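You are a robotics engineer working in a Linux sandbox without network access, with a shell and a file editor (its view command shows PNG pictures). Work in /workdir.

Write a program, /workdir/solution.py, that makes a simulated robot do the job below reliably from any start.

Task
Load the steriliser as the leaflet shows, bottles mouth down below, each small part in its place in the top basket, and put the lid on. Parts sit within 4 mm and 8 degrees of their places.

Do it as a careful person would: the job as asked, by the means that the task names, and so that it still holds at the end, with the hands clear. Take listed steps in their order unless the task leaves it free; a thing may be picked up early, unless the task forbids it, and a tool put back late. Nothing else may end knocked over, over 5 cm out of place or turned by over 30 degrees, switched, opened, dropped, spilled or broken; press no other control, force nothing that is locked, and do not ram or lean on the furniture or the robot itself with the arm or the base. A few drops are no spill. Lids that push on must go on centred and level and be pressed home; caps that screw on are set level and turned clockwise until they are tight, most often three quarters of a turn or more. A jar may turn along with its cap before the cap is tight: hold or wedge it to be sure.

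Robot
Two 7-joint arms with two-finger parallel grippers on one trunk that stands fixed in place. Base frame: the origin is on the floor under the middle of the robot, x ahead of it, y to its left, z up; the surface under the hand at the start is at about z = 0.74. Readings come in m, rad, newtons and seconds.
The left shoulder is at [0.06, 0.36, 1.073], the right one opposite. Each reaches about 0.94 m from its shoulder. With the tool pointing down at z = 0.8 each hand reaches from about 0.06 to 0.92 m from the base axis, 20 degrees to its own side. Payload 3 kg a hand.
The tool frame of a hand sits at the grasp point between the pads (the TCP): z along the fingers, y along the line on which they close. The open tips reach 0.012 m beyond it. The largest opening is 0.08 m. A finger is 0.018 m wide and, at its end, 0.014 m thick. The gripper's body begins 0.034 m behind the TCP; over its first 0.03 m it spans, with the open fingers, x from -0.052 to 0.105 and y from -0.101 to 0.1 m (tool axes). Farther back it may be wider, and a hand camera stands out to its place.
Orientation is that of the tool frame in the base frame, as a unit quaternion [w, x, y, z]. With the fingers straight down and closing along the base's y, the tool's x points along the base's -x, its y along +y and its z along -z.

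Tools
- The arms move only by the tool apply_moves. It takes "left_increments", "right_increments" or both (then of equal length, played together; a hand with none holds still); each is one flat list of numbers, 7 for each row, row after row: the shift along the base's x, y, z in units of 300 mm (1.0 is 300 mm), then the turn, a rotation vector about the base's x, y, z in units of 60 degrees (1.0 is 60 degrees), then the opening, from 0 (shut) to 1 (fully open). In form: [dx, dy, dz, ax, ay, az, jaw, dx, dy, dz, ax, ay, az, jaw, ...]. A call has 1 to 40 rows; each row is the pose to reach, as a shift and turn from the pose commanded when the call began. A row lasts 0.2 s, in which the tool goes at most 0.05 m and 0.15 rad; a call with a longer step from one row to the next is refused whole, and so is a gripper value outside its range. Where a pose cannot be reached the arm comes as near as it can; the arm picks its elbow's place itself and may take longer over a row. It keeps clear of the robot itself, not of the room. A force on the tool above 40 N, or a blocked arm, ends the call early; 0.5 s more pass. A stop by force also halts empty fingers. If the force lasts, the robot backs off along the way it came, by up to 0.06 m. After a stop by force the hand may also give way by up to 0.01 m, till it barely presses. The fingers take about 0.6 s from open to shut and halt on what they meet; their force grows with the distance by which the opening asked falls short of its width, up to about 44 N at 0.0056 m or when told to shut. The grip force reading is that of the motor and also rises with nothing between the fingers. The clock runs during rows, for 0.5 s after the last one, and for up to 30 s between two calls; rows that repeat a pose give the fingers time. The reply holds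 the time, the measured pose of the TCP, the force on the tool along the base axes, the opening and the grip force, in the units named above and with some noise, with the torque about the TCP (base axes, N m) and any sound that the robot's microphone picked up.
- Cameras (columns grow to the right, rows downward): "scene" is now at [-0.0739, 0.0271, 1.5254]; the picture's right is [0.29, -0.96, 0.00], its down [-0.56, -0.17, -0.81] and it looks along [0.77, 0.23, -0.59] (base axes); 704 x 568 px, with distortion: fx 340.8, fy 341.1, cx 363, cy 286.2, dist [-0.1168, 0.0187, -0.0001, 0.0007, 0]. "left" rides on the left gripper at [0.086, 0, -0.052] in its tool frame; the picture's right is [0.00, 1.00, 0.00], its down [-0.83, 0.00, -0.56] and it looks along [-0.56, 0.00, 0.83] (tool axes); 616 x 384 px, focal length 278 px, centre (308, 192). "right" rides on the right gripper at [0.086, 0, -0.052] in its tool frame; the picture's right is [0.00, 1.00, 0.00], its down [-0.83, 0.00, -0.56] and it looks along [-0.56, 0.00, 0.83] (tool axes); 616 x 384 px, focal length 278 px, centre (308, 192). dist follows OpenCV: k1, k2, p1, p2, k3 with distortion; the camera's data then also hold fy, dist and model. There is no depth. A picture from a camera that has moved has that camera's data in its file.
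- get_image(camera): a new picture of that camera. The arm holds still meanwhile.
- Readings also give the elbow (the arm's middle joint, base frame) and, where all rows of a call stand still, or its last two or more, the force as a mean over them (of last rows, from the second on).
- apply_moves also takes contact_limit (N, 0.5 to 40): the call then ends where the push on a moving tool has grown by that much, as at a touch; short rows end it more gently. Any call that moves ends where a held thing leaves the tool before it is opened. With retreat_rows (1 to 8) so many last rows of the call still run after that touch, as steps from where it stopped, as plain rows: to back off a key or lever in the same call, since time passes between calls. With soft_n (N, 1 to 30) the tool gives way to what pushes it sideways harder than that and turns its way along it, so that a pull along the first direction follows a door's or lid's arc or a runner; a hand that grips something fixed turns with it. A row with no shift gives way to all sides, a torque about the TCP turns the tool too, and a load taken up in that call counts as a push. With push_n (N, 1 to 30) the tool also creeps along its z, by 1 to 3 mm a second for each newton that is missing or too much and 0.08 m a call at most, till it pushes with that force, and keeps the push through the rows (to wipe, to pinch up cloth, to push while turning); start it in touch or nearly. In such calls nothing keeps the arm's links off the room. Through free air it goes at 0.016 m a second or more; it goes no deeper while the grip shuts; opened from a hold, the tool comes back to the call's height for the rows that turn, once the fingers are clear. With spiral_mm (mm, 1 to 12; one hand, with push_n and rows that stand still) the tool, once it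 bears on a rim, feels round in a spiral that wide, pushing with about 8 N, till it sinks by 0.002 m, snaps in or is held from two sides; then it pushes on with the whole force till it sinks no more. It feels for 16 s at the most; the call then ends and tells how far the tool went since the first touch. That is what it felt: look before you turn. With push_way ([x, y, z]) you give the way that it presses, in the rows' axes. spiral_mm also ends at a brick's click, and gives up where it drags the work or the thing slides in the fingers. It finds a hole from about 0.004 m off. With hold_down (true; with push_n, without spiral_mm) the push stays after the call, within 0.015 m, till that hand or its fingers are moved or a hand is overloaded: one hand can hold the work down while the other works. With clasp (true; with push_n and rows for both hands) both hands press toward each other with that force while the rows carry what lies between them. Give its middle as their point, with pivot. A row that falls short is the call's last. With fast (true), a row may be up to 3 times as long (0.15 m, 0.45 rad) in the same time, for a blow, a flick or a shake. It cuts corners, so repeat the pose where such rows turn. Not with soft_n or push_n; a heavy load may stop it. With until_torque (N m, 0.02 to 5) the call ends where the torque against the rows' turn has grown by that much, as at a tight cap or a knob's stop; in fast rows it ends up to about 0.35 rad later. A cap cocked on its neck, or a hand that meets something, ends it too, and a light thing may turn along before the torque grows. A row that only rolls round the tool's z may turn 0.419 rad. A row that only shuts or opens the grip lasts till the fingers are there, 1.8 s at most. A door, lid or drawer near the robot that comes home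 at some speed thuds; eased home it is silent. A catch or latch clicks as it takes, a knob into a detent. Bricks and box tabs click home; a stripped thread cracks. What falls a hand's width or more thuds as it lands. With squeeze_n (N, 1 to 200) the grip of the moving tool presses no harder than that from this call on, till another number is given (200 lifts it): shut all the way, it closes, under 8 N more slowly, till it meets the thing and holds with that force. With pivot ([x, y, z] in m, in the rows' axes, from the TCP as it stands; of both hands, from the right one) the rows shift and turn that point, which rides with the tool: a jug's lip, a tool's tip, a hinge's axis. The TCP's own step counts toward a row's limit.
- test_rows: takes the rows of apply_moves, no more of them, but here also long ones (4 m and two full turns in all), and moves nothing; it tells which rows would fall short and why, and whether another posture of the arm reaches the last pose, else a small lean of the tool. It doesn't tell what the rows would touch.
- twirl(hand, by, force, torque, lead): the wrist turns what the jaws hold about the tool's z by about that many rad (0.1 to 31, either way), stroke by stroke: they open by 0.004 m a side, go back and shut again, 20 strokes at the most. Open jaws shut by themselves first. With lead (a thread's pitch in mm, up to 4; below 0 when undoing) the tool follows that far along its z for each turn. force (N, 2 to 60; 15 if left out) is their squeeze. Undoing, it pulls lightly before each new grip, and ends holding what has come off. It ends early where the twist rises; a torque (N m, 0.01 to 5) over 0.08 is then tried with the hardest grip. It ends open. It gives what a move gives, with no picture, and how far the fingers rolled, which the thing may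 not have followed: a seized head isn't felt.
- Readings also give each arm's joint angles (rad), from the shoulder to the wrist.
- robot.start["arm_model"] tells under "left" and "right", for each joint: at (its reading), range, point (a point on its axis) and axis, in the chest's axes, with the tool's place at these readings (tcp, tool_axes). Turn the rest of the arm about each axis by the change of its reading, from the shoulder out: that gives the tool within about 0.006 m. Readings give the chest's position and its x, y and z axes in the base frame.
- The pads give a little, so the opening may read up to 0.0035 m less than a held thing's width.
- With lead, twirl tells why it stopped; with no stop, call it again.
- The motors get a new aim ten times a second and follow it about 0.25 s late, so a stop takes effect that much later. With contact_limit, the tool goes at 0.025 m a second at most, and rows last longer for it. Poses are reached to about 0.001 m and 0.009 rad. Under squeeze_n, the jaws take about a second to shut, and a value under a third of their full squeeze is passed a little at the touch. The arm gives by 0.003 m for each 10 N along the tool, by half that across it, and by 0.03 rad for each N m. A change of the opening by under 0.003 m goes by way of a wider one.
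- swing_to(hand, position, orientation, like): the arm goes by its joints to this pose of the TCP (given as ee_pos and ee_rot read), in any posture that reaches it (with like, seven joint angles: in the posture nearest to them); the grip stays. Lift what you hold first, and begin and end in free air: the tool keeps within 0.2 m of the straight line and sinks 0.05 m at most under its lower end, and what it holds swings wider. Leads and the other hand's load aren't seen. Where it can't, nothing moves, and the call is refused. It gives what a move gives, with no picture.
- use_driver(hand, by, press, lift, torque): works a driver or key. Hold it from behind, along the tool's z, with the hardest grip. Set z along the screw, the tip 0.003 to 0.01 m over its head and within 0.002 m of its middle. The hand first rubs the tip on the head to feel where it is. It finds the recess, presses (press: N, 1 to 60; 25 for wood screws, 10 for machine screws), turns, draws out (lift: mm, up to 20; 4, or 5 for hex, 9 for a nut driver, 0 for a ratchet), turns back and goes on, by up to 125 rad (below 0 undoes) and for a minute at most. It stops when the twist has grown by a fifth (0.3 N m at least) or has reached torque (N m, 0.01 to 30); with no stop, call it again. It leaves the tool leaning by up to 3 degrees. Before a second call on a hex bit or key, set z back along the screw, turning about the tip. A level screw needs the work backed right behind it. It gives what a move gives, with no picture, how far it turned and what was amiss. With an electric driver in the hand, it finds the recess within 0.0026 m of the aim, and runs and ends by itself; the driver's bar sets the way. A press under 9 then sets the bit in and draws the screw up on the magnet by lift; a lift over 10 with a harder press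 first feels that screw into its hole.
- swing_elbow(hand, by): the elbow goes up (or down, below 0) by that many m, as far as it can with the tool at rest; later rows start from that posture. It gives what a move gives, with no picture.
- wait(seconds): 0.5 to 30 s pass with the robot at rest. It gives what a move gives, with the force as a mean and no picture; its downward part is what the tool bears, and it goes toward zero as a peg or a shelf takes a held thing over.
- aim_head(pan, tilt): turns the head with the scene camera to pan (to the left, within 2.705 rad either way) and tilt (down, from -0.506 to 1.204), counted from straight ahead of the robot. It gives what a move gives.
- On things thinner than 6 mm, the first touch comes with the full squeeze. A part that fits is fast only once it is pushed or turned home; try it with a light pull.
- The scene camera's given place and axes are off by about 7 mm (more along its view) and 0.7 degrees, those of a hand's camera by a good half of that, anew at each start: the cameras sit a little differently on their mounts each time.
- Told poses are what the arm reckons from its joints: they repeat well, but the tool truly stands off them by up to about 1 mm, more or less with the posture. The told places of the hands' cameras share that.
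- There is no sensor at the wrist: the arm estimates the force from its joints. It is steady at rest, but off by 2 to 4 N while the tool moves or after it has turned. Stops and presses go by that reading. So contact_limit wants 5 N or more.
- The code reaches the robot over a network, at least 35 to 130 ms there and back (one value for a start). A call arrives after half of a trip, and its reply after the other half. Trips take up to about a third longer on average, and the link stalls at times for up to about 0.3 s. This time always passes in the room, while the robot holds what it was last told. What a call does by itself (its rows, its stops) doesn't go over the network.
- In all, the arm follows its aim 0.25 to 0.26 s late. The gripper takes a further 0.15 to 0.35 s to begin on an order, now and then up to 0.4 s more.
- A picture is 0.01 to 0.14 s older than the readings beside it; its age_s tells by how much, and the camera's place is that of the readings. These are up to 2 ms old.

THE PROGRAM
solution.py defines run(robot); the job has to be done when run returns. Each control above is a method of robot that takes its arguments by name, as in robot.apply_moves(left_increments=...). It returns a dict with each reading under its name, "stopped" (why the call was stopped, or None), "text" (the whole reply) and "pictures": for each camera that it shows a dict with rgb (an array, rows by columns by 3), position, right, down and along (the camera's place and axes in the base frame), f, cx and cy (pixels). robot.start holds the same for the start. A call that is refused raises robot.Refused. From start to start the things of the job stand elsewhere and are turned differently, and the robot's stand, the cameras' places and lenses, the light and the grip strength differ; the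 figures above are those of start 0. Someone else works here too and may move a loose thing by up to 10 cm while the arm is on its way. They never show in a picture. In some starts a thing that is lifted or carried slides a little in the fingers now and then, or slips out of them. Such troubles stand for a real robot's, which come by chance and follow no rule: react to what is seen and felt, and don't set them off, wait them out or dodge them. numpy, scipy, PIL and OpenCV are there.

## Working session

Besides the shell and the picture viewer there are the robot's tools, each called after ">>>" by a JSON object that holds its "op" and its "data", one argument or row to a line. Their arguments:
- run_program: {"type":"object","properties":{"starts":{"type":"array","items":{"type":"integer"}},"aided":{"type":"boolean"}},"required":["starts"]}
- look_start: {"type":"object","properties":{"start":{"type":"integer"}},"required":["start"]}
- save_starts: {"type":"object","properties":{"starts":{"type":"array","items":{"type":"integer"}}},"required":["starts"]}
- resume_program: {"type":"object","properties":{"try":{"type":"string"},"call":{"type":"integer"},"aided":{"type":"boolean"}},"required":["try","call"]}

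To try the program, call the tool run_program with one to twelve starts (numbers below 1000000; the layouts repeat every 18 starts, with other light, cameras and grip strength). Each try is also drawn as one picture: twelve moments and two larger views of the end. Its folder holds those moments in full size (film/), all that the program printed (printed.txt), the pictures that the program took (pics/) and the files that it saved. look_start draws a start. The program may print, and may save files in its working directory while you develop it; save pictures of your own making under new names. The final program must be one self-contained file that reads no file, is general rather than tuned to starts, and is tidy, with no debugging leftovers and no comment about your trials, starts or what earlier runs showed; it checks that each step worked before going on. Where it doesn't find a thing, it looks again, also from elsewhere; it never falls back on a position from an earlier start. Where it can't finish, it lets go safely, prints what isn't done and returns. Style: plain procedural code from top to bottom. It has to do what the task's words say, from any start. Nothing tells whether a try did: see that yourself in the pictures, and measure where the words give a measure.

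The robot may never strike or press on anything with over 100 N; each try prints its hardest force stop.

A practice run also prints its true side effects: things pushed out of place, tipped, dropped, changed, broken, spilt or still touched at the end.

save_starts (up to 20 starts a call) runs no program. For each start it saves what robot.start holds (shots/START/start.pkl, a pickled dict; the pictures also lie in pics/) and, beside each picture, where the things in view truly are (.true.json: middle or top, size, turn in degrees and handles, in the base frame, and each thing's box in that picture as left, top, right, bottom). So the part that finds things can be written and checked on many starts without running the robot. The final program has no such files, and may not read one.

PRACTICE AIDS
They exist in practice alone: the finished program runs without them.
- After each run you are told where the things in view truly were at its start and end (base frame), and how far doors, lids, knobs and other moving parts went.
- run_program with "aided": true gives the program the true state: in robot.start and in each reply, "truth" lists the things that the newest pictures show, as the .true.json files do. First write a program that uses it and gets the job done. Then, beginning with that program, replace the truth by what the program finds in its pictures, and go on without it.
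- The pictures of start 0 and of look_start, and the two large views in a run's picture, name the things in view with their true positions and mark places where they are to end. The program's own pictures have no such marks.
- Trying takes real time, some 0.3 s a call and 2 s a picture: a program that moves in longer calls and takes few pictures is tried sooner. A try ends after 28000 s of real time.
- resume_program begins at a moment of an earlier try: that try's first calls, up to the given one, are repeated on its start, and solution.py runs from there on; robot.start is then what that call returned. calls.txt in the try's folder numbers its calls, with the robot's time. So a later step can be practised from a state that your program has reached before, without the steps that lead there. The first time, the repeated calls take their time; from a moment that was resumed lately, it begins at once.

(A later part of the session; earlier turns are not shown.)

```bash
cd /workdir && cat src/c_vision.py src/d_motion.py
```

```text
# ----------------------------------------------------------------------------------------------------- vision

# Each colour is a stretch in the plane (log red/green, log blue/green), from pale to deep.
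COLOURS = {'white': ((0, 0), (-0.04, 0.03)), 'green': ((-0.2, -0.09), (-0.55, -0.24)),
           'blue': ((-0.3, 0.25), (-0.95, 0.52)), 'pink': ((0.28, 0.11), (0.7, 0.28)),
           'orange': ((0.42, -0.35), (0.58, -1.0)), 'tan': ((0.16, -0.25), (0.26, -0.6))}

# How freely a fit may shift (x, y, z) and turn (x, y, z) a thing.
ON_TABLE = np.array([20, 20, 0, 0, 0, 10.0])
STANDING = np.array([10, 10, 0.7, 0.3, 0.3, 5.0])
SETTLED = np.array([10, 10, 0.7, 4, 4, 5.0])
LOOSE = np.array([10, 10, 4, 8, 8, 8.0])
IN_FINGERS = np.array([6, 0.8, 6, 2, 10, 2.0])
MOUNT_ERROR = np.array([4, 4, 4, 0.5, 0.5, 0.5])

SEEN, SURE = 0.48, 0.68    # evidence from which a thing counts as seen, and from which no better fit is sought


def chroma(rgb):
    logs = np.log(rgb + 6)
    return logs[..., [0, 2]] - logs[..., 1:2]


def colour_cast(rgb):
    """The tint that the camera and the light give to grey things."""
    tints = chroma(cv2.blur(rgb.astype(np.float32), (5, 5)))[rgb.min(2) > 70]
    cast = np.zeros(2)
    for radius in (0.2, 0.15, 0.1):
        cast = np.median(tints[np.linalg.norm(tints - cast, axis=1) < radius], axis=0)
    return cast


def edge_directions(smooth):
    """For each pixel a complex number: twice the angle of the edge through it, and up to 1 long if it is distinct."""
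    slope = cv2.Sobel(smooth, -1, 1, 0) + 1j * cv2.Sobel(smooth, -1, 0, 1)
    square = (slope ** 2).sum(2)
    real, imaginary, power = (cv2.GaussianBlur(layer.astype(np.float32), (0, 0), 0.8)
                              for layer in (square.real, square.imag, (abs(slope) ** 2).sum(2)))
    return (real + 1j * imaginary) / (power + 3 * np.quantile(power, 0.25))


def new_picture(job, hand, shot, tool, opening):
    smooth = cv2.GaussianBlur(shot['rgb'].astype(np.float32), (0, 0), 0.7)
    tints = (chroma(smooth) - job.cast[hand]).astype(np.float32)
    mismatch = {}
    for colour, ends in COLOURS.items():
        pale, deep = np.array(ends, np.float32)
        share = np.clip((tints - pale) @ (deep - pale) / ((deep - pale) ** 2).sum(), 0, 1)
        mismatch[colour] = np.linalg.norm(tints - pale - share[..., None] * (deep - pale), axis=-1)
    axes = Rotation.from_matrix(np.array([shot['right'], shot['down'], shot['along']]).T).as_matrix()
    return SimpleNamespace(hand=hand, smooth=smooth, light=np.log(smooth.mean(2) + 6), mismatch=mismatch,
                           grain=edge_directions(smooth), told=(1000 * np.array(shot['position']), axes),
                           f=shot['f'], centre=np.array([shot['cx'], shot['cy']]), tool=tool, opening=opening)


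def aim(job, picture):
    """Sets the picture's viewpoint by the camera's true mount, and marks what the fingers leave free."""
    (position, axes), mount = picture.told, job.mount[picture.hand]
    picture.eye = position + axes @ mount[:3]
    picture.axes = axes @ Rotation.from_rotvec(mount[3:], degrees=True).as_matrix()
    free = np.zeros(picture.smooth.shape[:2], np.uint8)
    free[3:-3, 3:-3] = 1
    for block in fingers(picture.opening):
        corners = project(picture, picture.tool[0] + block.reshape(-1, 3) @ picture.tool[1].T)
        hull = cv2.convexHull(corners.astype(np.int32))
        cv2.fillConvexPoly(free, hull, 0)
        cv2.polylines(free, [hull], True, 0, 7)
    picture.free = free > 0
    return picture


def project(picture, points):
    seen = (points - picture.eye) @ picture.axes
    return picture.f * seen[..., :2] / np.maximum(seen[..., 2:], 1) + picture.centre


def pixel(image, spots):
    columns = np.clip(spots[..., 0] + 0.5, 0, image.shape[1] - 1).astype(np.int32)
    rows = np.clip(spots[..., 1] + 0.5, 0, image.shape[0] - 1).astype(np.int32)
    return image[rows, columns]


def contrast(picture, colour, inner, outer):
    """From 0 to 1: how clearly the inner spots have the colour and the outer spots do not."""
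    inside, outside = pixel(picture.mismatch[colour], inner), pixel(picture.mismatch[colour], outer)
    shading = np.minimum(abs(pixel(picture.light, inner) - pixel(picture.light, outer)) / 0.25, 0.6)
    return np.exp(-(inside / 0.25) ** 2) * np.clip((outside - inside) / 0.1 + shading, 0, 1)


def visible_edges(job, thing, picture):
    edges = outline(thing, picture.eye, [other for other in job.things if other is not thing and not other.lost])
    return edges[pixel(picture.free, project(picture, thing.pos + edges['point'] @ thing.rot.T))]


def match(thing, pictures, edges, shifts, blur):
    """For each shift of the thing, from 0 to 1: how well the colours along its outline agree with the pictures."""
    totals, counts = {}, {}
    for picture, table in zip(pictures, edges):
        for colour in np.unique(table['colour'][table['border']]):
            rows = table[table['border'] & (table['colour'] == colour)]
            rows = rows[::len(rows) // 60 + 1]
            points = thing.pos + rows['point'] @ thing.rot.T + shifts[:, None]
            across = blur * rows['across'] @ thing.rot.T
            inner, outer = project(picture, points - across), project(picture, points + across)
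            seen = pixel(picture.free, outer) & pixel(picture.free, inner)
            totals[colour] = totals.get(colour, 0) + (seen * contrast(picture, colour, inner, outer)).sum(1)
            counts[colour] = counts.get(colour, 0) + seen.sum(1)
    weights = {colour: np.minimum(count, 15) for colour, count in counts.items()}
    score = sum(weights[colour] * totals[colour] / (counts[colour] + 4) for colour in counts)
    return score / (sum(weights.values()) + 1e-6) + np.zeros(len(shifts))


def alignment(thing, pictures, edges, shifts):
    """For each shift of the thing, up to 1: how much of its outline lies along edges of the pictures."""
    total, count = np.zeros(len(shifts)), 4
    for picture, table in zip(pictures, edges):
        rows = table[::len(table) // 150 + 1]
        points = thing.pos + rows['point'] @ thing.rot.T
        normals = unit(project(picture, points + rows['across'] @ thing.rot.T) - project(picture, points)) @ (1, -1j)
        spots = project(picture, points + shifts[:, None])
        seen = pixel(picture.free, spots)
        total += (seen * (pixel(picture.grain, spots) * normals ** 2).real).sum(1)
        count += seen.sum(1)
    return total / count


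def evidence(job, thing, pictures):
    """Up to 1: how well the thing shows, by its edges and its colours, where it is believed to be."""
    edges, tints = [visible_edges(job, thing, picture) for picture in pictures], [0]
    for picture, table in zip(pictures, edges):
        for colour in COLOURS:
            rows = table[table['border'] & (table['colour'] == colour)]
            inner = project(picture, thing.pos + (rows['point'] - 1.5 * rows['across']) @ thing.rot.T)
            tints += list(np.exp(-(pixel(picture.mismatch[colour], inner) / 0.25) ** 2))
    return alignment(thing, pictures, edges, np.zeros((1, 3)))[0] * min(np.mean(tints) / 0.55, 1)


def in_view(job, thing, pictures):
    enough = 70 if thing.kind in PARTS else 250
    return sum(len(visible_edges(job, thing, picture)) for picture in pictures) > enough


def grid(half, step, axes=((1, 0, 0), (0, 1, 0))):
    ticks = step * np.arange(-(half // step), half // step + 1)
    return np.array(list(product(ticks, ticks)), float) @ np.array(axes, float)


def best_shifts(starts, pictures, shifts, blur):
    """Each starting pose at the shift where it suits the pictures best, as (score, thing), the best first."""
    found = []
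    for start in starts:
        edges = [outline(start, picture.eye) for picture in pictures]
        scores = match(start, pictures, edges, shifts, blur)
        if blur < 4:
            scores = (scores + alignment(start, pictures, edges, shifts)) / 2
        found.append((scores.max(), new_thing(start.kind, start.pos + shifts[scores.argmax()], start.rot)))
    return sorted(found, key=lambda pair: -pair[0])


def edge_offsets(picture, edges, spots, normals, reach):
    """How many pixels along its normal the picture's edge lies from each spot; NaN where there is none."""
    ticks = np.arange(-reach - 1, reach + 1.01, 0.25)
    line = spots[:, None] + normals[:, None] * ticks[:, None]
    sideways = normals[:, None, ::-1] * (1, -1)
    profile = sum(cv2.remap(picture.smooth, (line + side * sideways).astype(np.float32), None, cv2.INTER_LINEAR)
                  for side in (-1, 0, 1)) / 3
    change = profile[:, 4:] - profile[:, :-4]
    strength = np.linalg.norm(change - 0.5 * change.mean(-1, keepdims=True), axis=-1)
    before, here, after, ticks, line = strength[:, :-2], strength[:, 1:-1], strength[:, 2:], ticks[3:-3], line[:, 3:-3]
    merit = np.sqrt(here) * (here >= before) * (here > after) * (here > 3) * np.exp(-0.5 * (ticks / reach) ** 2)
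    for colour in np.unique(edges['colour'][edges['border']]):
        rows = edges['border'] & (edges['colour'] == colour)
        gap = 1.5 * normals[rows, None]
        merit[rows] *= 0.4 + contrast(picture, colour, line[rows] - gap, line[rows] + gap)
    best = np.arange(len(spots)), merit.argmax(1)
    fraction = (before[best] - after[best]) / np.minimum(before[best] - 2 * here[best] + after[best], -1e-6) / 8
    return np.where(merit[best] > 0, ticks[best[1]] + fraction, np.nan)


def edge_equations(thing, picture, edges, reach):
    """The measured edge points, their offsets, the offsets' change for a shift of the point, and their noise."""
    points = thing.pos + edges['point'] @ thing.rot.T
    spots = project(picture, points)
    normals = unit(project(picture, points + 0.1 * edges['across'] @ thing.rot.T) - spots)
    offsets = edge_offsets(picture, edges, spots, normals, reach)
    scale = picture.f / ((points - picture.eye) @ picture.axes[:, 2])
    slopes = np.c_[normals, -(normals * (spots - picture.centre)).sum(1) / picture.f] @ picture.axes.T * scale[:, None]
    found = np.isfinite(offsets)
    return points[found], offsets[found], slopes[found], np.hypot(0.3, 0.25 * scale[found])


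def twist_slopes(points, slopes, pivot, axes):
    return np.c_[slopes @ axes, np.radians(np.cross(points - pivot, slopes)) @ axes]


def fit(job, things, pictures, freedom, reaches=(4, 2.5, 2), frame=None, calibrate=False):
    """Moves the things, and with `calibrate` the camera's mount, until their edges lie on those of the pictures.

    `frame` is the pivot and the axes that `freedom` refers to; by default each thing's foot and the room's axes.
    """
    hand = pictures[0].hand
    edges = [[visible_edges(job, thing, picture) for picture in pictures] for thing in things]
    starts = [(thing.pos, thing.rot, *(frame or (thing.pos, np.eye(3)))) for thing in things]
    give = np.r_[np.tile(freedom, len(things)), MOUNT_ERROR * calibrate]
    mount, state = job.mount[hand], np.zeros(len(give))
    for reach in reaches:
        blocks = []
        for (n, thing), (m, picture) in product(enumerate(things), enumerate(pictures)):
            if len(edges[n][m]):
                points, offsets, slopes, noise = edge_equations(thing, picture, edges[n][m], reach)
                block = np.zeros((len(points), len(give)))
                block[:, 6 * n:6 * n + 6] = twist_slopes(points, slopes, *starts[n][2:])
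                block[:, -6:] = -twist_slopes(points, slopes, picture.eye, picture.axes)
                blocks.append((block * give, offsets, noise, 1 / (noise * np.sqrt(1 + len(points) / 40))))
        if not blocks:
            return
        matrix, offsets, noise, trust = (np.concatenate(column) for column in zip(*blocks))
        step = np.zeros(len(give))
        for width in (reach / 2, reach / 4, reach / 5, reach / 6):
            weights = trust ** 2 / (1 + ((offsets - matrix @ step) / np.hypot(width, noise)) ** 2) ** 2
            step = np.linalg.solve(matrix.T * weights @ matrix + np.eye(len(give)), matrix.T @ (weights * offsets) - state)
        state += step
        changes = (state * give).reshape(-1, 6)
        for thing, change, (pos, rot, pivot, axes) in zip(things, changes, starts):
            spin = axes @ change[3:]
            if thing.kind in PARTS:
                spin -= rot[:, 2] * (spin @ rot[:, 2])
            spin = Rotation.from_rotvec(spin, degrees=True).as_matrix()
            relocate(job, thing, pivot + spin @ (pos - pivot) + axes @ change[:3], spin @ rot)
        if calibrate:
            job.mount[hand] = mount + changes[-1]
            for picture in pictures:
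                aim(job, picture)


def relocate(job, thing, pos, rot):
    """Changes where the thing is believed to be, along with all that rests on it."""
    spin = rot @ thing.rot.T
    for other in job.things:
        if other.on is thing:
            relocate(job, other, pos + spin @ (other.pos - thing.pos), spin @ other.rot)
    thing.pos, thing.rot = pos, rot



def fit_best(job, thing, guesses, pictures, freedom, reaches, frame=None):
    """Fits the thing from each guess and leaves it at the best of the fits, whose evidence it returns."""
    fits = []
    for guess in guesses:
        relocate(job, thing, guess.pos, guess.rot)
        fit(job, [thing], pictures, freedom, reaches, frame)
        fits.append((evidence(job, thing, pictures), thing.pos, thing.rot))
    score, pos, rot = max(fits, key=lambda found: found[0])
    relocate(job, thing, pos, rot)
    return score


def track(job, thing, pictures, freedom):
    """Refits a thing near where it is believed to be, standing or in the fingers. Tells whether it shows there."""
    before = new_thing(thing.kind, thing.pos, thing.rot)
    frame = job.tool[thing.hand] if thing.hand else None
    score = fit_best(job, thing, [before], pictures, freedom, (4, 2.5, 2), frame)
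    if score < SURE:
        starts, shifts = [before], grid(14, 2)
        if frame:
            pivot, axes = frame
            spins = Rotation.from_rotvec(np.arange(-24, 25, 4)[:, None] * axes[:, 1], degrees=True).as_matrix()
            starts = [new_thing(thing.kind, pivot + spin @ (before.pos - pivot), spin @ before.rot) for spin in spins]
            shifts = grid(12, 1.5, axes.T[::2])
        guesses = [guess for _, guess in best_shifts(starts, pictures, shifts, 2)[:3]]
        guesses += [before, new_thing(thing.kind, thing.pos, thing.rot)]
        score = fit_best(job, thing, guesses, pictures, freedom, (7, 4, 2.5, 2), frame)
    if score < SEEN:
        relocate(job, thing, before.pos, before.rot)
    return score >= SEEN

# ---------------------------------------------------------------------------------------------------- clearance

MAP_CORNER, MAP_SIZE, CELL = np.array([100.0, -900.0]), (520, 900), 2.0
WALL_X = 1035
SILL_X, SILL_Z = 800, 1085    # the window sill overhangs the table behind the steriliser and to its left


def disc(radius):
    return cv2.getStructuringElement(cv2.MORPH_ELLIPSE, (2 * round(radius / CELL) + 1,) * 2)


def relief(things):
    """The height of these things over each cell of the table."""
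    heights = np.full(MAP_SIZE, TABLE, np.float32)
    for thing in things:
        points = skin(thing)
        np.maximum.at(heights, cells(points), points[:, 2].astype(np.float32))
    return heights


def height_map(job, margin, target=None):
    """The height of whatever stands within `margin` of each cell. The thing to be picked gets no margin."""
    heights = relief(thing for thing in job.things if thing.hand is None and thing is not target)
    return np.maximum(cv2.dilate(heights, disc(margin)), relief([target] if target else []))


def cells(points):
    return tuple(np.clip((points[..., i] - MAP_CORNER[i]) / CELL, 0, MAP_SIZE[i] - 1).astype(np.int32) for i in (0, 1))


def in_room(hand, poses, points):
    """Where these points of the tool, and the underside of the wrist joint, are at each pose."""
    placed = poses[:, None, :3] + points @ tool_axes(poses).transpose(0, 2, 1)
    return np.concatenate([placed, wrists(hand, poses)[:, None] + grid(40, 20) - 62 * UP], axis=1)


def gaps(hand, poses, points, heights):
    """How far the tool could sink from each pose before it touched something."""
    placed = in_room(hand, poses, points)
    return (placed[..., 2] - heights[cells(placed)]).min(1)


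def attainable(job, hand, poses):
    """Which poses the arm can take without meeting the wall or the window sill."""
    placed = in_room(hand, poses, HAND_BODY[::3])
    x, y, z = placed.transpose(2, 0, 1)
    blocked = (x > WALL_X) | (x > SILL_X) & (z > SILL_Z) & (y > job.sill_end)
    return (strain(hand, poses) >= 0) & ~blocked.any(1)


def load_points(job, hand):
    """Points of the thing in this hand, in the tool's frame."""
    if job.held[hand] is None:
        return np.zeros((0, 3))
    thing, pos, rot = job.held[hand]
    points = SKINS[thing.kind]
    return pos + points[np.unique(np.round(points / 7), axis=0, return_index=True)[1]] @ rot.T


def subdivide(corners, length, angle):
    """Poses along the straight legs between the corners, at most `length` and `angle` apart."""
    legs = [corners[:1]]
    for a, b in zip(corners, corners[1:]):
        count = int(max(np.linalg.norm(b[:3] - a[:3]) / length, np.linalg.norm(b[3:5] - a[3:5]) / angle)) + 1
        legs.append(np.linspace(a, b, count + 1)[1:])
    return np.concatenate(legs)


def taut(heights):
    """The indices at which a string drawn over these heights rests on them."""
    rests = []
    for i, z in enumerate(heights):
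        while len(rests) > 1 and ((heights[rests[-1]] - heights[rests[-2]]) * (i - rests[-2])
                                  <= (z - heights[rests[-2]]) * (rests[-1] - rests[-2])):
            rests.pop()
        rests.append(i)
    return rests


def route(job, hand, goal, opening):
    """Poses that lead up, over whatever is in the way, and down to the goal; None if there is no such way."""
    start = job.pose[hand]
    points = np.concatenate([hand_points(opening), hand_points(job.width[hand]), load_points(job, hand)])
    for margin in (14, 4):
        heights = height_map(job, margin)
        for x in (np.inf, 720, 600, 480):
            corners = np.array([start, start, goal, goal])
            corners[1:3, 0] = np.minimum(corners[1:3, 0], x)
            path = subdivide(corners, 8, 3)
            needed = path[:, 2] - gaps(hand, path, points, heights) + 4 + margin
            needed[[0, -1]] = np.maximum(needed[[0, -1]], (start[2], goal[2]))
            rests = taut(needed)
            path[:, 2] = np.interp(np.arange(len(path)), rests, needed[rests])
            if attainable(job, hand, path[1:]).all():
                return np.concatenate([path, [goal]])
    return None


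# ------------------------------------------------------------------------------------------------------- moving

PARKED = {'left': np.array([540.0, 450, 1070, 0, 5]), 'right': np.array([500.0, -400, 1070, 0, 5])}


def take_readings(job, reply):
    for hand in SHOULDERS:
        axes = Rotation.from_quat(np.roll(reply[hand + '_ee_rot'], -1)).as_matrix()
        job.tool[hand] = pos, axes = 1000 * np.array(reply[hand + '_ee_pos']), axes
        job.width[hand] = 1000 * reply[hand + '_grip_width']
        if job.held[hand] is not None:
            thing, offset, rot = job.held[hand]
            relocate(job, thing, pos + axes @ offset, axes @ rot)


def adopt_reading(job, hand):
    """Takes the measured pose for the commanded one, as the robot does after a stop."""
    job.commanded[hand] = pos, axes = job.tool[hand]
    yaw = np.degrees(np.arctan2(-axes[0, 1], axes[1, 1]))
    yaw = job.pose[hand][3] + wrap(yaw - job.pose[hand][3])
    job.pose[hand] = np.r_[pos, yaw, np.degrees(np.arctan2(axes[2, 0], -axes[2, 2]))]


def thinned(path):
    """As few of the poses as keep to the path's corners and to the longest step of a row."""
    keep = [0]
    for i in range(2, len(path)):
        step, chord = path[i] - path[keep[-1]], np.linspace(path[keep[-1]], path[i], i - keep[-1] + 1)
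        bend = np.linalg.norm(np.cross(path[keep[-1]:i, :3] - chord[0, :3], unit(step[:3])), axis=1).max()
        if np.linalg.norm(step[:3]) > 44 or np.linalg.norm(step[3:5]) > 7.5 or bend > 2:
            keep.append(i - 1)
    return path[keep + [-1]]


def move(job, hand, poses, opening=None, **options):
    """Runs the hand through the poses and sets its opening from the second on. Tells whether it got to the end."""
    poses = np.array(poses, float)
    first = subdivide(np.array([job.pose[hand], poses[0]]), 35, 6)[1:]
    rest = thinned(subdivide(poses, 15, 3))[1:] if len(poses) > 1 else poses[:0]
    path = np.concatenate([first, poses[:1], rest, poses[-1:]])
    jaws = np.full(len(path), job.jaw[hand])
    if opening is not None:
        jaws[len(first):] = np.clip(opening, 0, WIDEST)
    while len(path):
        count = min(40, 1 + int((np.cumsum(np.linalg.norm(np.diff(path[:, 3:], axis=0), axis=1)) < 160).sum()))
        part, axes = path[:count], tool_axes(path[:count])
        pos, rot = job.commanded[hand]
        rows = np.c_[(part[:, :3] - pos) / 300, Rotation.from_matrix(axes @ rot.T).as_rotvec(degrees=True) / 60,
                     jaws[:count] / WIDEST]
        reply = job.robot.apply_moves(**{hand + '_increments': rows.ravel().tolist()}, **options)
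        take_readings(job, reply)
        job.jaw[hand] = jaws[count - 1]
        if reply['stopped'] or np.linalg.norm(job.tool[hand][0] - part[-1, :3]) > 6:
            job.pose[hand] = part[np.linalg.norm(part[:, :3] - job.tool[hand][0], axis=1).argmin()]
            adopt_reading(job, hand)
            return False
        job.pose[hand], job.commanded[hand] = part[-1], (part[-1, :3], axes[-1])
        path, jaws = path[count:], jaws[count:]
    return True


def set_jaws(job, hand, opening, **options):
    job.jaw[hand] = float(np.clip(opening, 0, WIDEST))
    rows = [0, 0, 0, 0, 0, 0, job.jaw[hand] / WIDEST] * 2
    reply = job.robot.apply_moves(**{hand + '_increments': rows}, **options)
    take_readings(job, reply)
    if reply['stopped']:
        adopt_reading(job, hand)


def travel(job, hand, goal, opening=None):
    path = route(job, hand, np.array(goal, float), job.width[hand] if opening is None else opening)
    return path is not None and move(job, hand, path, opening)


def raised(pose, height):
    return pose + (0, 0, height, 0, 0)


def photograph(job, hand):
    shot = job.robot.get_image(camera=hand)['pictures'][hand]
    return aim(job, new_picture(job, hand, shot, job.tool[hand], job.width[hand]))


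def park(job, hand):
    if np.linalg.norm(job.pose[hand] - PARKED[hand]) > 20:
        travel(job, hand, PARKED[hand], WIDEST)


def make_room(job, hand):
    park(job, 'left' if hand == 'right' else 'right')


def view(job, hand, target, yaw):
    """A picture of the target from above, with the empty hand at about this yaw; None if it cannot get there."""
    changes = np.array(list(product((0, -20, 20, -45, 45), (0, 12, -12, -24, 24), (0, -40, 40, 80))), float)
    yaws, tilts, distances = (changes[np.argsort(abs(changes) @ (1, 1.5, 0.3), kind='stable')] + (yaw, 6, 320)).T
    poses = np.c_[np.zeros((len(yaws), 3)), yaws, tilts]
    poses[:, :3] = target - distances[:, None] * (tool_axes(poses) @ SIGHT) - tool_axes(poses) @ CAMERA
    free = attainable(job, hand, poses) & (gaps(hand, poses, hand_points(WIDEST), height_map(job, 50)) > 30)
    for pose in poses[free & (poses[:, 2] > 960)][:3]:
        if travel(job, hand, pose, WIDEST):
            return photograph(job, hand)
    return None


def views(job, hand, plan):
    """The pictures of those (target, yaw) pairs that the hand can get to."""
    make_room(job, hand)
    pictures = [view(job, hand, target, yaw) for target, yaw in plan]
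    return [picture for picture in pictures if picture is not None]
```

```bash
cd /workdir && cat src/e_find.py src/f_plan.py
```

```text
# ------------------------------------------------------------------------------------------------------ finding

# Stretches of the table to look over, one after the other, for a thing that is not where it was last.
AREAS = np.array([(x, y, TABLE) for x in (400, 660, 840) for y in (-330, -110, 170, 470)], float)


def known(job, kind):
    return [thing for thing in job.things if thing.kind == kind]


def find_large(job, thing, pictures, centre):
    """Looks for the mat, the base, the basket or the lid: flat on the table, or on top of what it belongs on."""
    places = np.r_[centre[:2], TABLE] + grid(200, 200)
    searches = [(places, ON_TABLE)]
    if thing.kind in SEATS and not known(job, SEATS[thing.kind][0])[0].lost:
        searches.append((seat_pos(seats(job, thing.kind)[0]) + np.outer((0, 12, 24), UP), LOOSE))
    before = thing.pos, thing.rot
    for places, freedom in searches:
        starts = [new_thing(thing.kind, place, turn('z', yaw)) for place in places for yaw in range(-180, 0, 6)]
        guesses = [guess for score, guess in best_shifts(starts, pictures, grid(104, 8), 5)[:3] if score > 0.3]
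        if guesses and fit_best(job, thing, guesses, pictures, freedom, (14, 10, 7, 4, 2.5, 2)) > 0.4:
            thing.lost, thing.on = False, None
            return
    relocate(job, thing, *before)


def find_leaflet(job, pictures):
    """The leaflet leans behind the base, and only has to be kept clear of."""
    base = known(job, 'base')[0]
    starts = [new_thing('leaflet', (850, base.pos[1], TABLE + 3), turn('xz', (61, yaw))) for yaw in range(-105, -74, 3)]
    shifts = grid(120, 6)
    scores = np.array([match(start, pictures, [visible_edges(job, start, picture) for picture in pictures], shifts, 5)
                       for start in starts])
    start, shift = np.unravel_index(scores.argmax(), scores.shape)
    job.things.append(new_thing('leaflet', starts[start].pos + shifts[shift], starts[start].rot))


def apart(job, part):
    """Whether the part is clear of all others that are accounted for."""
    return all(np.linalg.norm(middle(part) - middle(other)) > 20
               for other in job.things if other.kind in PARTS and other is not part and not other.lost)


def find_on_mat(job, kind, pictures):
    """Finds those parts of this kind that stand upright on the mat."""
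    mat = known(job, 'mat')[0]
    starts = [new_thing(kind, mat.pos + shift + 4.2 * UP, mat.rot) for shift in grid(150, 50)]
    guesses = [guess for _, guess in best_shifts(starts, pictures, grid(25, 2.5), 2.5)[:20]]
    for part in known(job, kind):
        while part.lost and guesses:
            guess = guesses.pop(0)
            if apart(job, guess):
                part.lost = fit_best(job, part, [guess], pictures, ON_TABLE, (4, 2.5, 2)) < SEEN or not apart(job, part)


def unexplained(job, picture, colour):
    """From 0 to 1 for each pixel: whether it has this colour, which no known thing accounts for."""
    tint = np.exp(-(picture.mismatch[colour] / 0.14) ** 2) * picture.free
    for thing in job.things:
        for shape in SHAPES[thing.kind]:
            if shape.colour == colour and not thing.lost:
                spots = np.clip(project(picture, thing.pos + shape.skin[::5] @ thing.rot.T), -3000, 3000)
                cv2.fillConvexPoly(tint, cv2.convexHull(spots.astype(np.int32)), 0)
    return cv2.GaussianBlur(tint, (0, 0), 2.5)


def sightings(job, kind, pictures, centre):
    """Points on the table, the mat or a tray over which the pictures show a blob of this kind's colour."""
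    surfaces = relief(thing for thing in job.things if thing.kind not in PARTS and not thing.lost)
    surfaces = cv2.morphologyEx(cv2.dilate(surfaces, disc(2)), cv2.MORPH_OPEN, disc(22))
    spots = centre + grid(320, 6)
    spots[:, 2] = surfaces[cells(spots)]
    circle = np.array([(np.cos(angle), np.sin(angle)) for angle in np.arange(8) * np.pi / 4])
    scores = np.zeros(len(spots))
    for colour in {shape.colour for shape in SHAPES[kind]}:
        blobs = 0
        for picture in pictures:
            tint, around = unexplained(job, picture, colour), (circle @ picture.axes[:, :2].T)[:, None]
            inner, outer = (pixel(tint, project(picture, spots + 20 * UP + radius * around)) for radius in (11, 38))
            blobs += np.maximum(inner.mean(0) - np.median(outer, axis=0), 0) / len(pictures)
        scores = np.maximum(scores, blobs)
    found = []
    while len(found) < 6 and scores.max() > 0.05:
        found.append(spots[scores.argmax()])
        scores[np.linalg.norm(spots - found[-1], axis=1) < 32] = 0
    return found


def find_part(job, part, pictures, centre):
    """Looks for a part that may have come to rest anywhere and any way up."""
    spins = [turn('zyz', (heading(part) - way, slant, way)) for slant in range(0, 181, 15)
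             for way in np.linspace(0, 360, max(1, round(24 * np.sin(np.radians(slant)))), endpoint=False)]
    step = HEIGHTS[part.kind] / 30 + 1.5
    shifts = np.concatenate([grid(5 * step, step) + height * UP for height in (0, 8, 16)])
    best = 0, part.pos, part.rot
    for spot in sightings(job, part.kind, pictures, centre):
        starts = [new_thing(part.kind, spot, rot) for rot in spins]
        for start in starts:
            start.pos = start.pos + spot - np.r_[middle(start)[:2], skin(start)[:, 2].min()]
        guesses = [guess for _, guess in best_shifts(starts, pictures, shifts, 3)[:10]]
        score = fit_best(job, part, guesses, pictures, LOOSE, (7, 5, 4, 2.5, 2))
        if score > best[0] and apart(job, part) and skin(part)[:, 2].min() > TABLE - 5:
            best = score, part.pos, part.rot
        if best[0] > SURE:
            break
    part.lost, part.on = best[0] < SEEN + 0.05, None
    relocate(job, part, *best[1:])


def uncovered(job):
    """The things that can be checked: all but the leaflet and what the basket or the lid closes in."""
    closed = [thing.on.kind for thing in job.things if thing.kind not in PARTS and thing.on and not thing.lost]
    return [thing for thing in job.things if thing.kind != 'leaflet' and thing.kind not in closed
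            and not (thing.kind in PARTS and SEATS[thing.kind][0] in closed and thing.on)]


def look_over(job, target):
    """Looks at the target from three sides, checks the things near it, and seeks the lost ones there."""
    hand, side = ('left', -1) if target[1] > 0 else ('right', 1)
    pictures = views(job, hand, [(target, side * yaw) for yaw in (170, 60, -50)])
    if not pictures:
        return
    for thing in uncovered(job):
        if np.linalg.norm((thing.pos - target)[:2]) < 170 and in_view(job, thing, pictures):
            freedom = ON_TABLE if thing.kind in ('mat', 'base') else LOOSE
            thing.lost = not (track(job, thing, pictures, freedom) and (thing.kind not in PARTS or apart(job, thing)))
    for thing in job.things:
        if thing.lost:
            (find_part if thing.kind in PARTS else find_large)(job, thing, pictures, target)


def take_stock(job):
    """Seeks each lost thing where it was last, and then all over the table."""
    for thing in job.things:
        if thing.lost:
            areas = AREAS[np.argsort(np.linalg.norm((AREAS - thing.pos)[:, :2], axis=1))]
            for target in [np.r_[thing.pos[:2], min(thing.pos[2], TABLE + 100)], *areas]:
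                look_over(job, target)
                if not thing.lost:
                    return take_stock(job)
            raise GiveUp(f'a {thing.kind} is nowhere to be seen')


def survey(job):
    """Finds all things, and from the same pictures how each camera sits on its hand."""
    pictures = {}
    for hand, pose in (('left', PARKED['left']), ('right', PARKED['right'] + (40, 230, 0, 0, 0))):
        move(job, hand, [raised(job.pose[hand], max(0, 1050 - job.pose[hand][2])), pose], WIDEST)
        pictures[hand] = [photograph(job, hand)]
    sides = {'mat': ('right', -280), 'base': ('right', 0), 'basket': ('left', 400), 'lid': ('left', 400)}
    job.things = [new_thing(kind, (720, y, TABLE), np.eye(3), lost=True) for kind, (_, y) in sides.items()]
    for thing in job.things:
        find_large(job, thing, pictures[sides[thing.kind][0]], thing.pos)
    take_stock(job)
    mat, base, basket, lid = job.things
    job.sill_end = mat.pos[1] + 200

    rim = base.pos + 80 * UP
    pictures['right'] += views(job, 'right', [(rim, 30), (mat.pos, -60), (mat.pos, 70), (mat.pos, 180)])
    pictures['left'] += views(job, 'left', [((lid.pos + basket.pos) / 2, -10), (basket.pos, 50), (basket.pos, -170),
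                                            (rim, -70)])
    for hand, things in (('left', [basket, base]), ('right', [mat, base])):
        fit(job, things, pictures[hand], ON_TABLE, (12, 8, 5), calibrate=True)
        fit(job, things, pictures[hand], ON_TABLE, calibrate=True)
    fit(job, [lid], pictures['left'], ON_TABLE, (10, 6, 4, 2))
    find_leaflet(job, pictures['left'] + pictures['right'])

    parts = [new_thing(kind, mat.pos, mat.rot, lost=True) for kind, count in PARTS.items() for _ in range(count)]
    job.things += parts
    for kind in ('bottle', 'hood', 'ring', 'teat', 'soother'):
        find_on_mat(job, kind, pictures['right'])
    fit(job, [part for part in parts if not part.lost] + [base], pictures['right'], ON_TABLE, calibrate=True)
    take_stock(job)


# ----------------------------------------------------------------------------------------------------- planning

# For each kind, in the leaflet's order: what it goes on, and where its foot belongs in that thing's frame.
SEATS = {
    'bottle': ('base', [(u, v, 45.5) for u, v in mirrored(72, 40)]),
    'basket': ('base', [(0, 0, 149.5)]),
    'ring': ('basket', [(u, v, 3.8) for u, v in mirrored(52, 0) + mirrored(0, 56)]),
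    'teat': ('basket', [(u, v, 3.8) for u, v in mirrored(52, 56)]),
    'soother': ('basket', [(u, v, 5) for u, v in mirrored(104, 0)]),
    'hood': ('basket', [(u, v, 3.8) for u, v in mirrored(104, 56)]),
    'lid': ('basket', [(0, 0, 24.5)]),
}

# tips: heights on the upright thing that the fingertips come down to, the surest first; fallen: the same for a fallen
# one; spare: how much higher they may stay; drop: how far above its seat it may be let go; play: room at each pad
# before they shut; squeeze, press: newtons in the grip and on the seat.
GRIPS = {kind: SimpleNamespace(tips=tips, fallen=fallen, spare=spare, drop=drop, play=play, squeeze=squeeze, press=press)
         for kind, tips, fallen, spare, drop, play, squeeze, press in (
             ('bottle', (75,), 76, 9, 6, 5, 22, 7), ('basket', (34,), 34, 2, 0, 9, 25, 12),
             ('ring', (2.5,), 1, 4, 6, 4, 18, 7), ('teat', (4.5, 22), 4.5, 2, 7, 4, 15, 7),
             ('soother', (31.5,), 19, 0, 10, 5, 18, 7), ('hood', (10,), 10, 10, 14, 4, 18, 7),
             ('lid', (42,), 42, 4, 0, 8, 35, 20))}
YAWS, TILTS = np.arange(-240.0, 241, 10), np.arange(-45.0, 51, 5)
TABLE_TILTS = (-30, 45)    # the most that the hand can lean with its fingers down at the table


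def seats(job, kind):
    """The places for this kind, as (the thing that has them, the spot in its frame)."""
    owner = known(job, SEATS[kind][0])[0]
    return [(owner, np.array(spot, float)) for spot in SEATS[kind][1]]


def seat_pos(seat):
    return seat[0].pos + seat[0].rot @ seat[1]


def seated(thing, seat):
    offset = middle(thing) - seat_pos(seat) - HEIGHTS[thing.kind] / 2 * UP
    if thing.lost or thing.hand or np.linalg.norm(offset[:2]) > 3.7:
        return False
    if thing.kind in PARTS:
        return abs(offset[2]) < 3 and lean(thing) < 7
    highest_corner = offset[2] + abs(thing.rot[2, :2]) @ TRAY
    return highest_corner < 3 and abs(wrap(heading(thing) - heading(seat[0]), 180)) < 2


def free_seats(job, kinds):
    """The (kind, seat) pairs still to be filled, in order, and the seats of each kind from the farthest on."""
    return [(kind, seat) for kind in kinds
            for seat in sorted(seats(job, kind), key=lambda seat: -np.linalg.norm(seat_pos(seat) - SHOULDERS['right']))
            if not any(seated(thing, seat) for thing in known(job, kind))]


def misfit_cost(kind, angle):
    """What it costs to put a thing down turned by this angle from the way that the leaflet shows."""
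    cost = {'basket': np.inf, 'lid': np.inf, 'soother': 80}.get(kind, 0)
    return np.where(abs(wrap(angle, 180)) < 1, 0, cost)


def grasp_poses(foot, axis, tip, yaws, tilts):
    """Poses in which the pads are on the axis of a thing, with the fingertips' last corner at the height `tip` on it."""
    poses = np.stack(np.broadcast_arrays(0.0, 0.0, 0.0, yaws, tilts), axis=-1).reshape(-1, 5)
    along = tool_axes(poses)[..., 2]
    height = tip + 5.5 * abs(along @ axis) + 9 * np.linalg.norm(np.cross(along, axis), axis=1)
    poses[:, :3] = foot + height[:, None] * axis - 6 * along
    return poses


def clearance_maps(job, target=None):
    return [height_map(job, margin, target) for margin in (2, 4, 8)]


def pose_costs(job, hand, poses, rise, opening, maps, lifts):
    """For each lift of each pose: its cost in nearness to things and to the arm's limits; infinite if it is unusable."""
    costs = np.full((len(lifts), len(poses)), np.inf)
    usable = np.flatnonzero(strain(hand, poses) >= 0)
    for height in (0, rise):
        usable = usable[attainable(job, hand, raised(poses[usable], height))] if len(usable) else usable
    points = hand_points(opening)
    for heights, cost, gap in zip(maps, (30, 10, 0), (0.5, 1, 1.4)):
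        if len(usable):
            clear = gaps(hand, poses[usable], points, heights) + lifts[:, None] > gap
            costs[:, usable] = np.where(clear, cost, costs[:, usable])
            usable = usable[clear[-1]]
    for pose in job.failed[hand]:
        costs += 50 * (np.linalg.norm(poses - pose, axis=1) < 28)
    return costs + np.clip(25 - strain(hand, poses), 0, 25) + 0.5 * abs(poses[:, 4]) + 0.2 * np.maximum(-poses[:, 4], 0)


def rise_over(thing, pose):
    """How far above this grasp the hand waits, with the fingertips clear of the thing."""
    return skin(thing)[:, 2].max() + 28 - pose[2]


def rise_at(seat):
    """How far above its seat a thing waits, clear of the whole of what it goes into."""
    return skin(seat[0])[:, 2].max() + 12 - seat_pos(seat)[2]


def breadth(kind, tip):
    """The width of an upright thing between pads that come down to this height on it."""
    points = SKINS[kind]
    return 2 * np.linalg.norm(points[points[:, 2] > tip, :2], axis=1).max()


def seating_costs(job, hand, thing, tip, seat):
    """For each lift, tilt and yaw of a grasp on the upright thing: the cost of the best way to seat it from there."""
    grip, offset = GRIPS[thing.kind], wrap(heading(seat[0]) - heading(thing), 10)
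    poses = grasp_poses(seat_pos(seat), UP, tip, YAWS + offset, TILTS[:, None])
    costs = pose_costs(job, hand, poses, rise_at(seat) + grip.spare + 6, breadth(thing.kind, tip) + 2 * grip.play,
                       clearance_maps(job), np.arange(grip.spare + grip.drop + 1) - 0.3)
    costs = np.min([costs[drop:drop + grip.spare + 1] + 2 * drop for drop in range(grip.drop + 1)], axis=0)
    change = YAWS + offset - YAWS[:, None]
    turning = 0.1 * abs(change) + misfit_cost(thing.kind, heading(thing) + change - heading(seat[0]))
    return (costs.reshape(-1, len(TILTS), 1, len(YAWS)) + turning).min(-1)


def cheapest_grasp(job, hand, thing, tip, costs, lifts, widths):
    """The plan with the least of these costs, which run over lifts, tilts and yaws."""
    costs = costs + 3 * lifts[:, None, None] + 0.05 * abs(YAWS - job.pose[hand][3])
    lift, tilt, yaw = np.unravel_index(costs.argmin(), costs.shape)
    return SimpleNamespace(cost=costs.min(), hand=hand, thing=thing, tip=tip, lift=lifts[lift], tilt=TILTS[tilt],
                           yaw=YAWS[yaw], width=np.broadcast_to(widths, len(YAWS))[yaw])


def plan_upright(job, hand, things, tip, seat):
    """Plans for grasping each of these upright things: so as to reach the seat, or without one just to move it."""
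    grip, width = GRIPS[things[0].kind], breadth(things[0].kind, tip)
    lifts, plans, seating = np.arange(grip.spare + 1), [], {}
    for thing in things:
        facing = round(heading(thing)) if misfit_cost(thing.kind, 90) else 0
        if facing not in seating:
            seating[facing] = seating_costs(job, hand, thing, tip, seat) if seat else 0
        poses = grasp_poses(thing.pos, thing.rot[:, 2], tip, YAWS, TILTS[:, None])
        costs = pose_costs(job, hand, poses, rise_over(thing, poses[0]), width + 2 * grip.play,
                           clearance_maps(job, thing), lifts).reshape(-1, len(TILTS), len(YAWS))
        costs += seating[facing] + 40 * grip.tips.index(tip)
        plans.append(cheapest_grasp(job, hand, thing, tip, costs, lifts, width))
    return plans


def plan_fallen(job, hand, thing):
    """The plan for grasping a fallen thing: across its axis if there is room, and so that the hand can right it."""
    grip, axis, maps = GRIPS[thing.kind], thing.rot[:, 2], clearance_maps(job, thing)
    lifts, costs, widths = np.arange(-4, 5), [], []
    for yaw in YAWS:
        poses = grasp_poses(thing.pos, axis, grip.fallen, yaw, TILTS)
        seen = axis @ tool_axes(poses)
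        widths.append(2 * abs((skin(thing) - poses[0, :3]) @ tool_axes(poses[0])[:, 1]).max())
        opening = widths[-1] + 2 * grip.play
        cost = pose_costs(job, hand, poses, rise_over(thing, poses[0]), min(opening, WIDEST), maps, lifts)
        upright_at = np.degrees(np.arctan2(seen[:, 0], -seen[:, 2]))
        left_over = abs(upright_at - np.clip(upright_at, *TABLE_TILTS)) + 0.2 * abs(upright_at)
        askew = np.arcsin(abs(seen[:, 1]))
        costs.append(cost + left_over + 90 * np.sin(2 * askew) + 60 * askew + (np.inf if opening > WIDEST else 0))
    return cheapest_grasp(job, hand, thing, grip.fallen, np.stack(costs, axis=-1), lifts, widths)


def upright(thing):
    return lean(thing) < (15 if thing.kind in PARTS else 30)


def plan_pick(job, kind, seat):
    """Which thing to take next, with which hand and how. Strays go first, as they may lie in the way of the others."""
    waiting = [thing for thing in known(job, kind) if not any(seated(thing, place) for place in seats(job, kind))]
    strays = [thing for thing in waiting if not upright(thing) or thing.pos[2] > TABLE + 30]
    hands = ('right', 'left') if kind in PARTS else ('left', 'right')
    for things, goal, hand in product((strays, waiting), (seat, None), hands):
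        standing = [thing for thing in things if upright(thing)]
        plans = [plan for tip in GRIPS[kind].tips if standing for plan in plan_upright(job, hand, standing, tip, goal)]
        plans += [plan_fallen(job, hand, thing) for thing in things if goal is None and not upright(thing)]
        plans = [plan for plan in plans if np.isfinite(plan.cost)]
        if plans:
            return min(plans, key=lambda plan: plan.cost)
    raise GiveUp(f'no hand can get hold of a {kind}')


def put_poses(job, hand, place, yaws, tilts):
    """Poses in which the thing in this hand has its foot over the place and its lowest point level with it."""
    thing, offset, rot = job.held[hand]
    poses = np.stack(np.broadcast_arrays(0.0, 0.0, 0.0, yaws, tilts), axis=-1).reshape(-1, 5)
    axes, points = tool_axes(poses), SKINS[thing.kind][::7]
    poses[:, :3] = place - axes @ offset
    poses[:, 2] += points[:, 2].min() - (axes[:, 2] @ rot @ points.T).min(1)
    return poses


def upright_tilt(job, hand):
    """The tilt at which the thing in this hand is upright."""
    axis = job.held[hand][2][:, 2]
    return np.degrees(np.arctan2(axis[0], -axis[2]))


def release_opening(job, hand):
    return min(job.width[hand] + 1 + 2 * GRIPS[job.held[hand][0].kind].play, WIDEST)


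def plan_seating(job, hand, seat):
    """The pose in which the held thing is on its seat, and how far above that it has to be let go; or None."""
    thing, _, rot = job.held[hand]
    tilt = upright_tilt(job, hand)
    long_side = tool_axes((0, 0, 0, 0, tilt)) @ rot[:, 0]
    square = heading(seat[0]) - np.degrees(np.arctan2(long_side[1], long_side[0]))
    poses = put_poses(job, hand, seat_pos(seat), YAWS + wrap(square, 10), tilt)
    drops = np.arange(GRIPS[thing.kind].drop + 3 * (thing.kind in PARTS) + 1)
    costs = pose_costs(job, hand, poses, rise_at(seat), release_opening(job, hand), clearance_maps(job), drops)
    costs += 2 * drops[:, None] + 0.1 * abs(poses[:, 3] - job.pose[hand][3]) + misfit_cost(thing.kind, poses[:, 3] - square)
    drop, best = np.unravel_index(costs.argmin(), costs.shape)
    return (poses[best], drops[drop]) if np.isfinite(costs.min()) and abs(rot[1, 2]) < 0.15 else None


def plan_setting_down(job, hand):
    """Poses, the best first, in which the held thing rests on the bare table in front, as nearly upright as may be."""
    thing, _, rot = job.held[hand]
    mat, maps, surroundings = known(job, 'mat')[0], clearance_maps(job), height_map(job, 40)
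    options = []
    for along in (0, 120, 240, 360, 600):
        place = np.array([mat.pos[0] - 290, mat.pos[1] + along, TABLE])
        poses = put_poses(job, hand, place, YAWS[::3], TILTS[:, None])
        costs = pose_costs(job, hand, poses, 50, WIDEST, maps, np.array([3]))[0]
        costs += 2 * np.degrees(np.arccos(np.clip(tool_axes(poses)[:, 2] @ rot[:, 2], -1, 1)))
        costs += 0.1 * abs(poses[:, 3] - job.pose[hand][3]) + 0.2 * abs(place[1] + 120)
        costs[gaps(hand, poses, load_points(job, hand), surroundings) < -4] = np.inf
        options += [(costs.min(), poses[costs.argmin()])] if np.isfinite(costs.min()) else []
    return [pose for _, pose in sorted(options, key=lambda option: option[0])]
```

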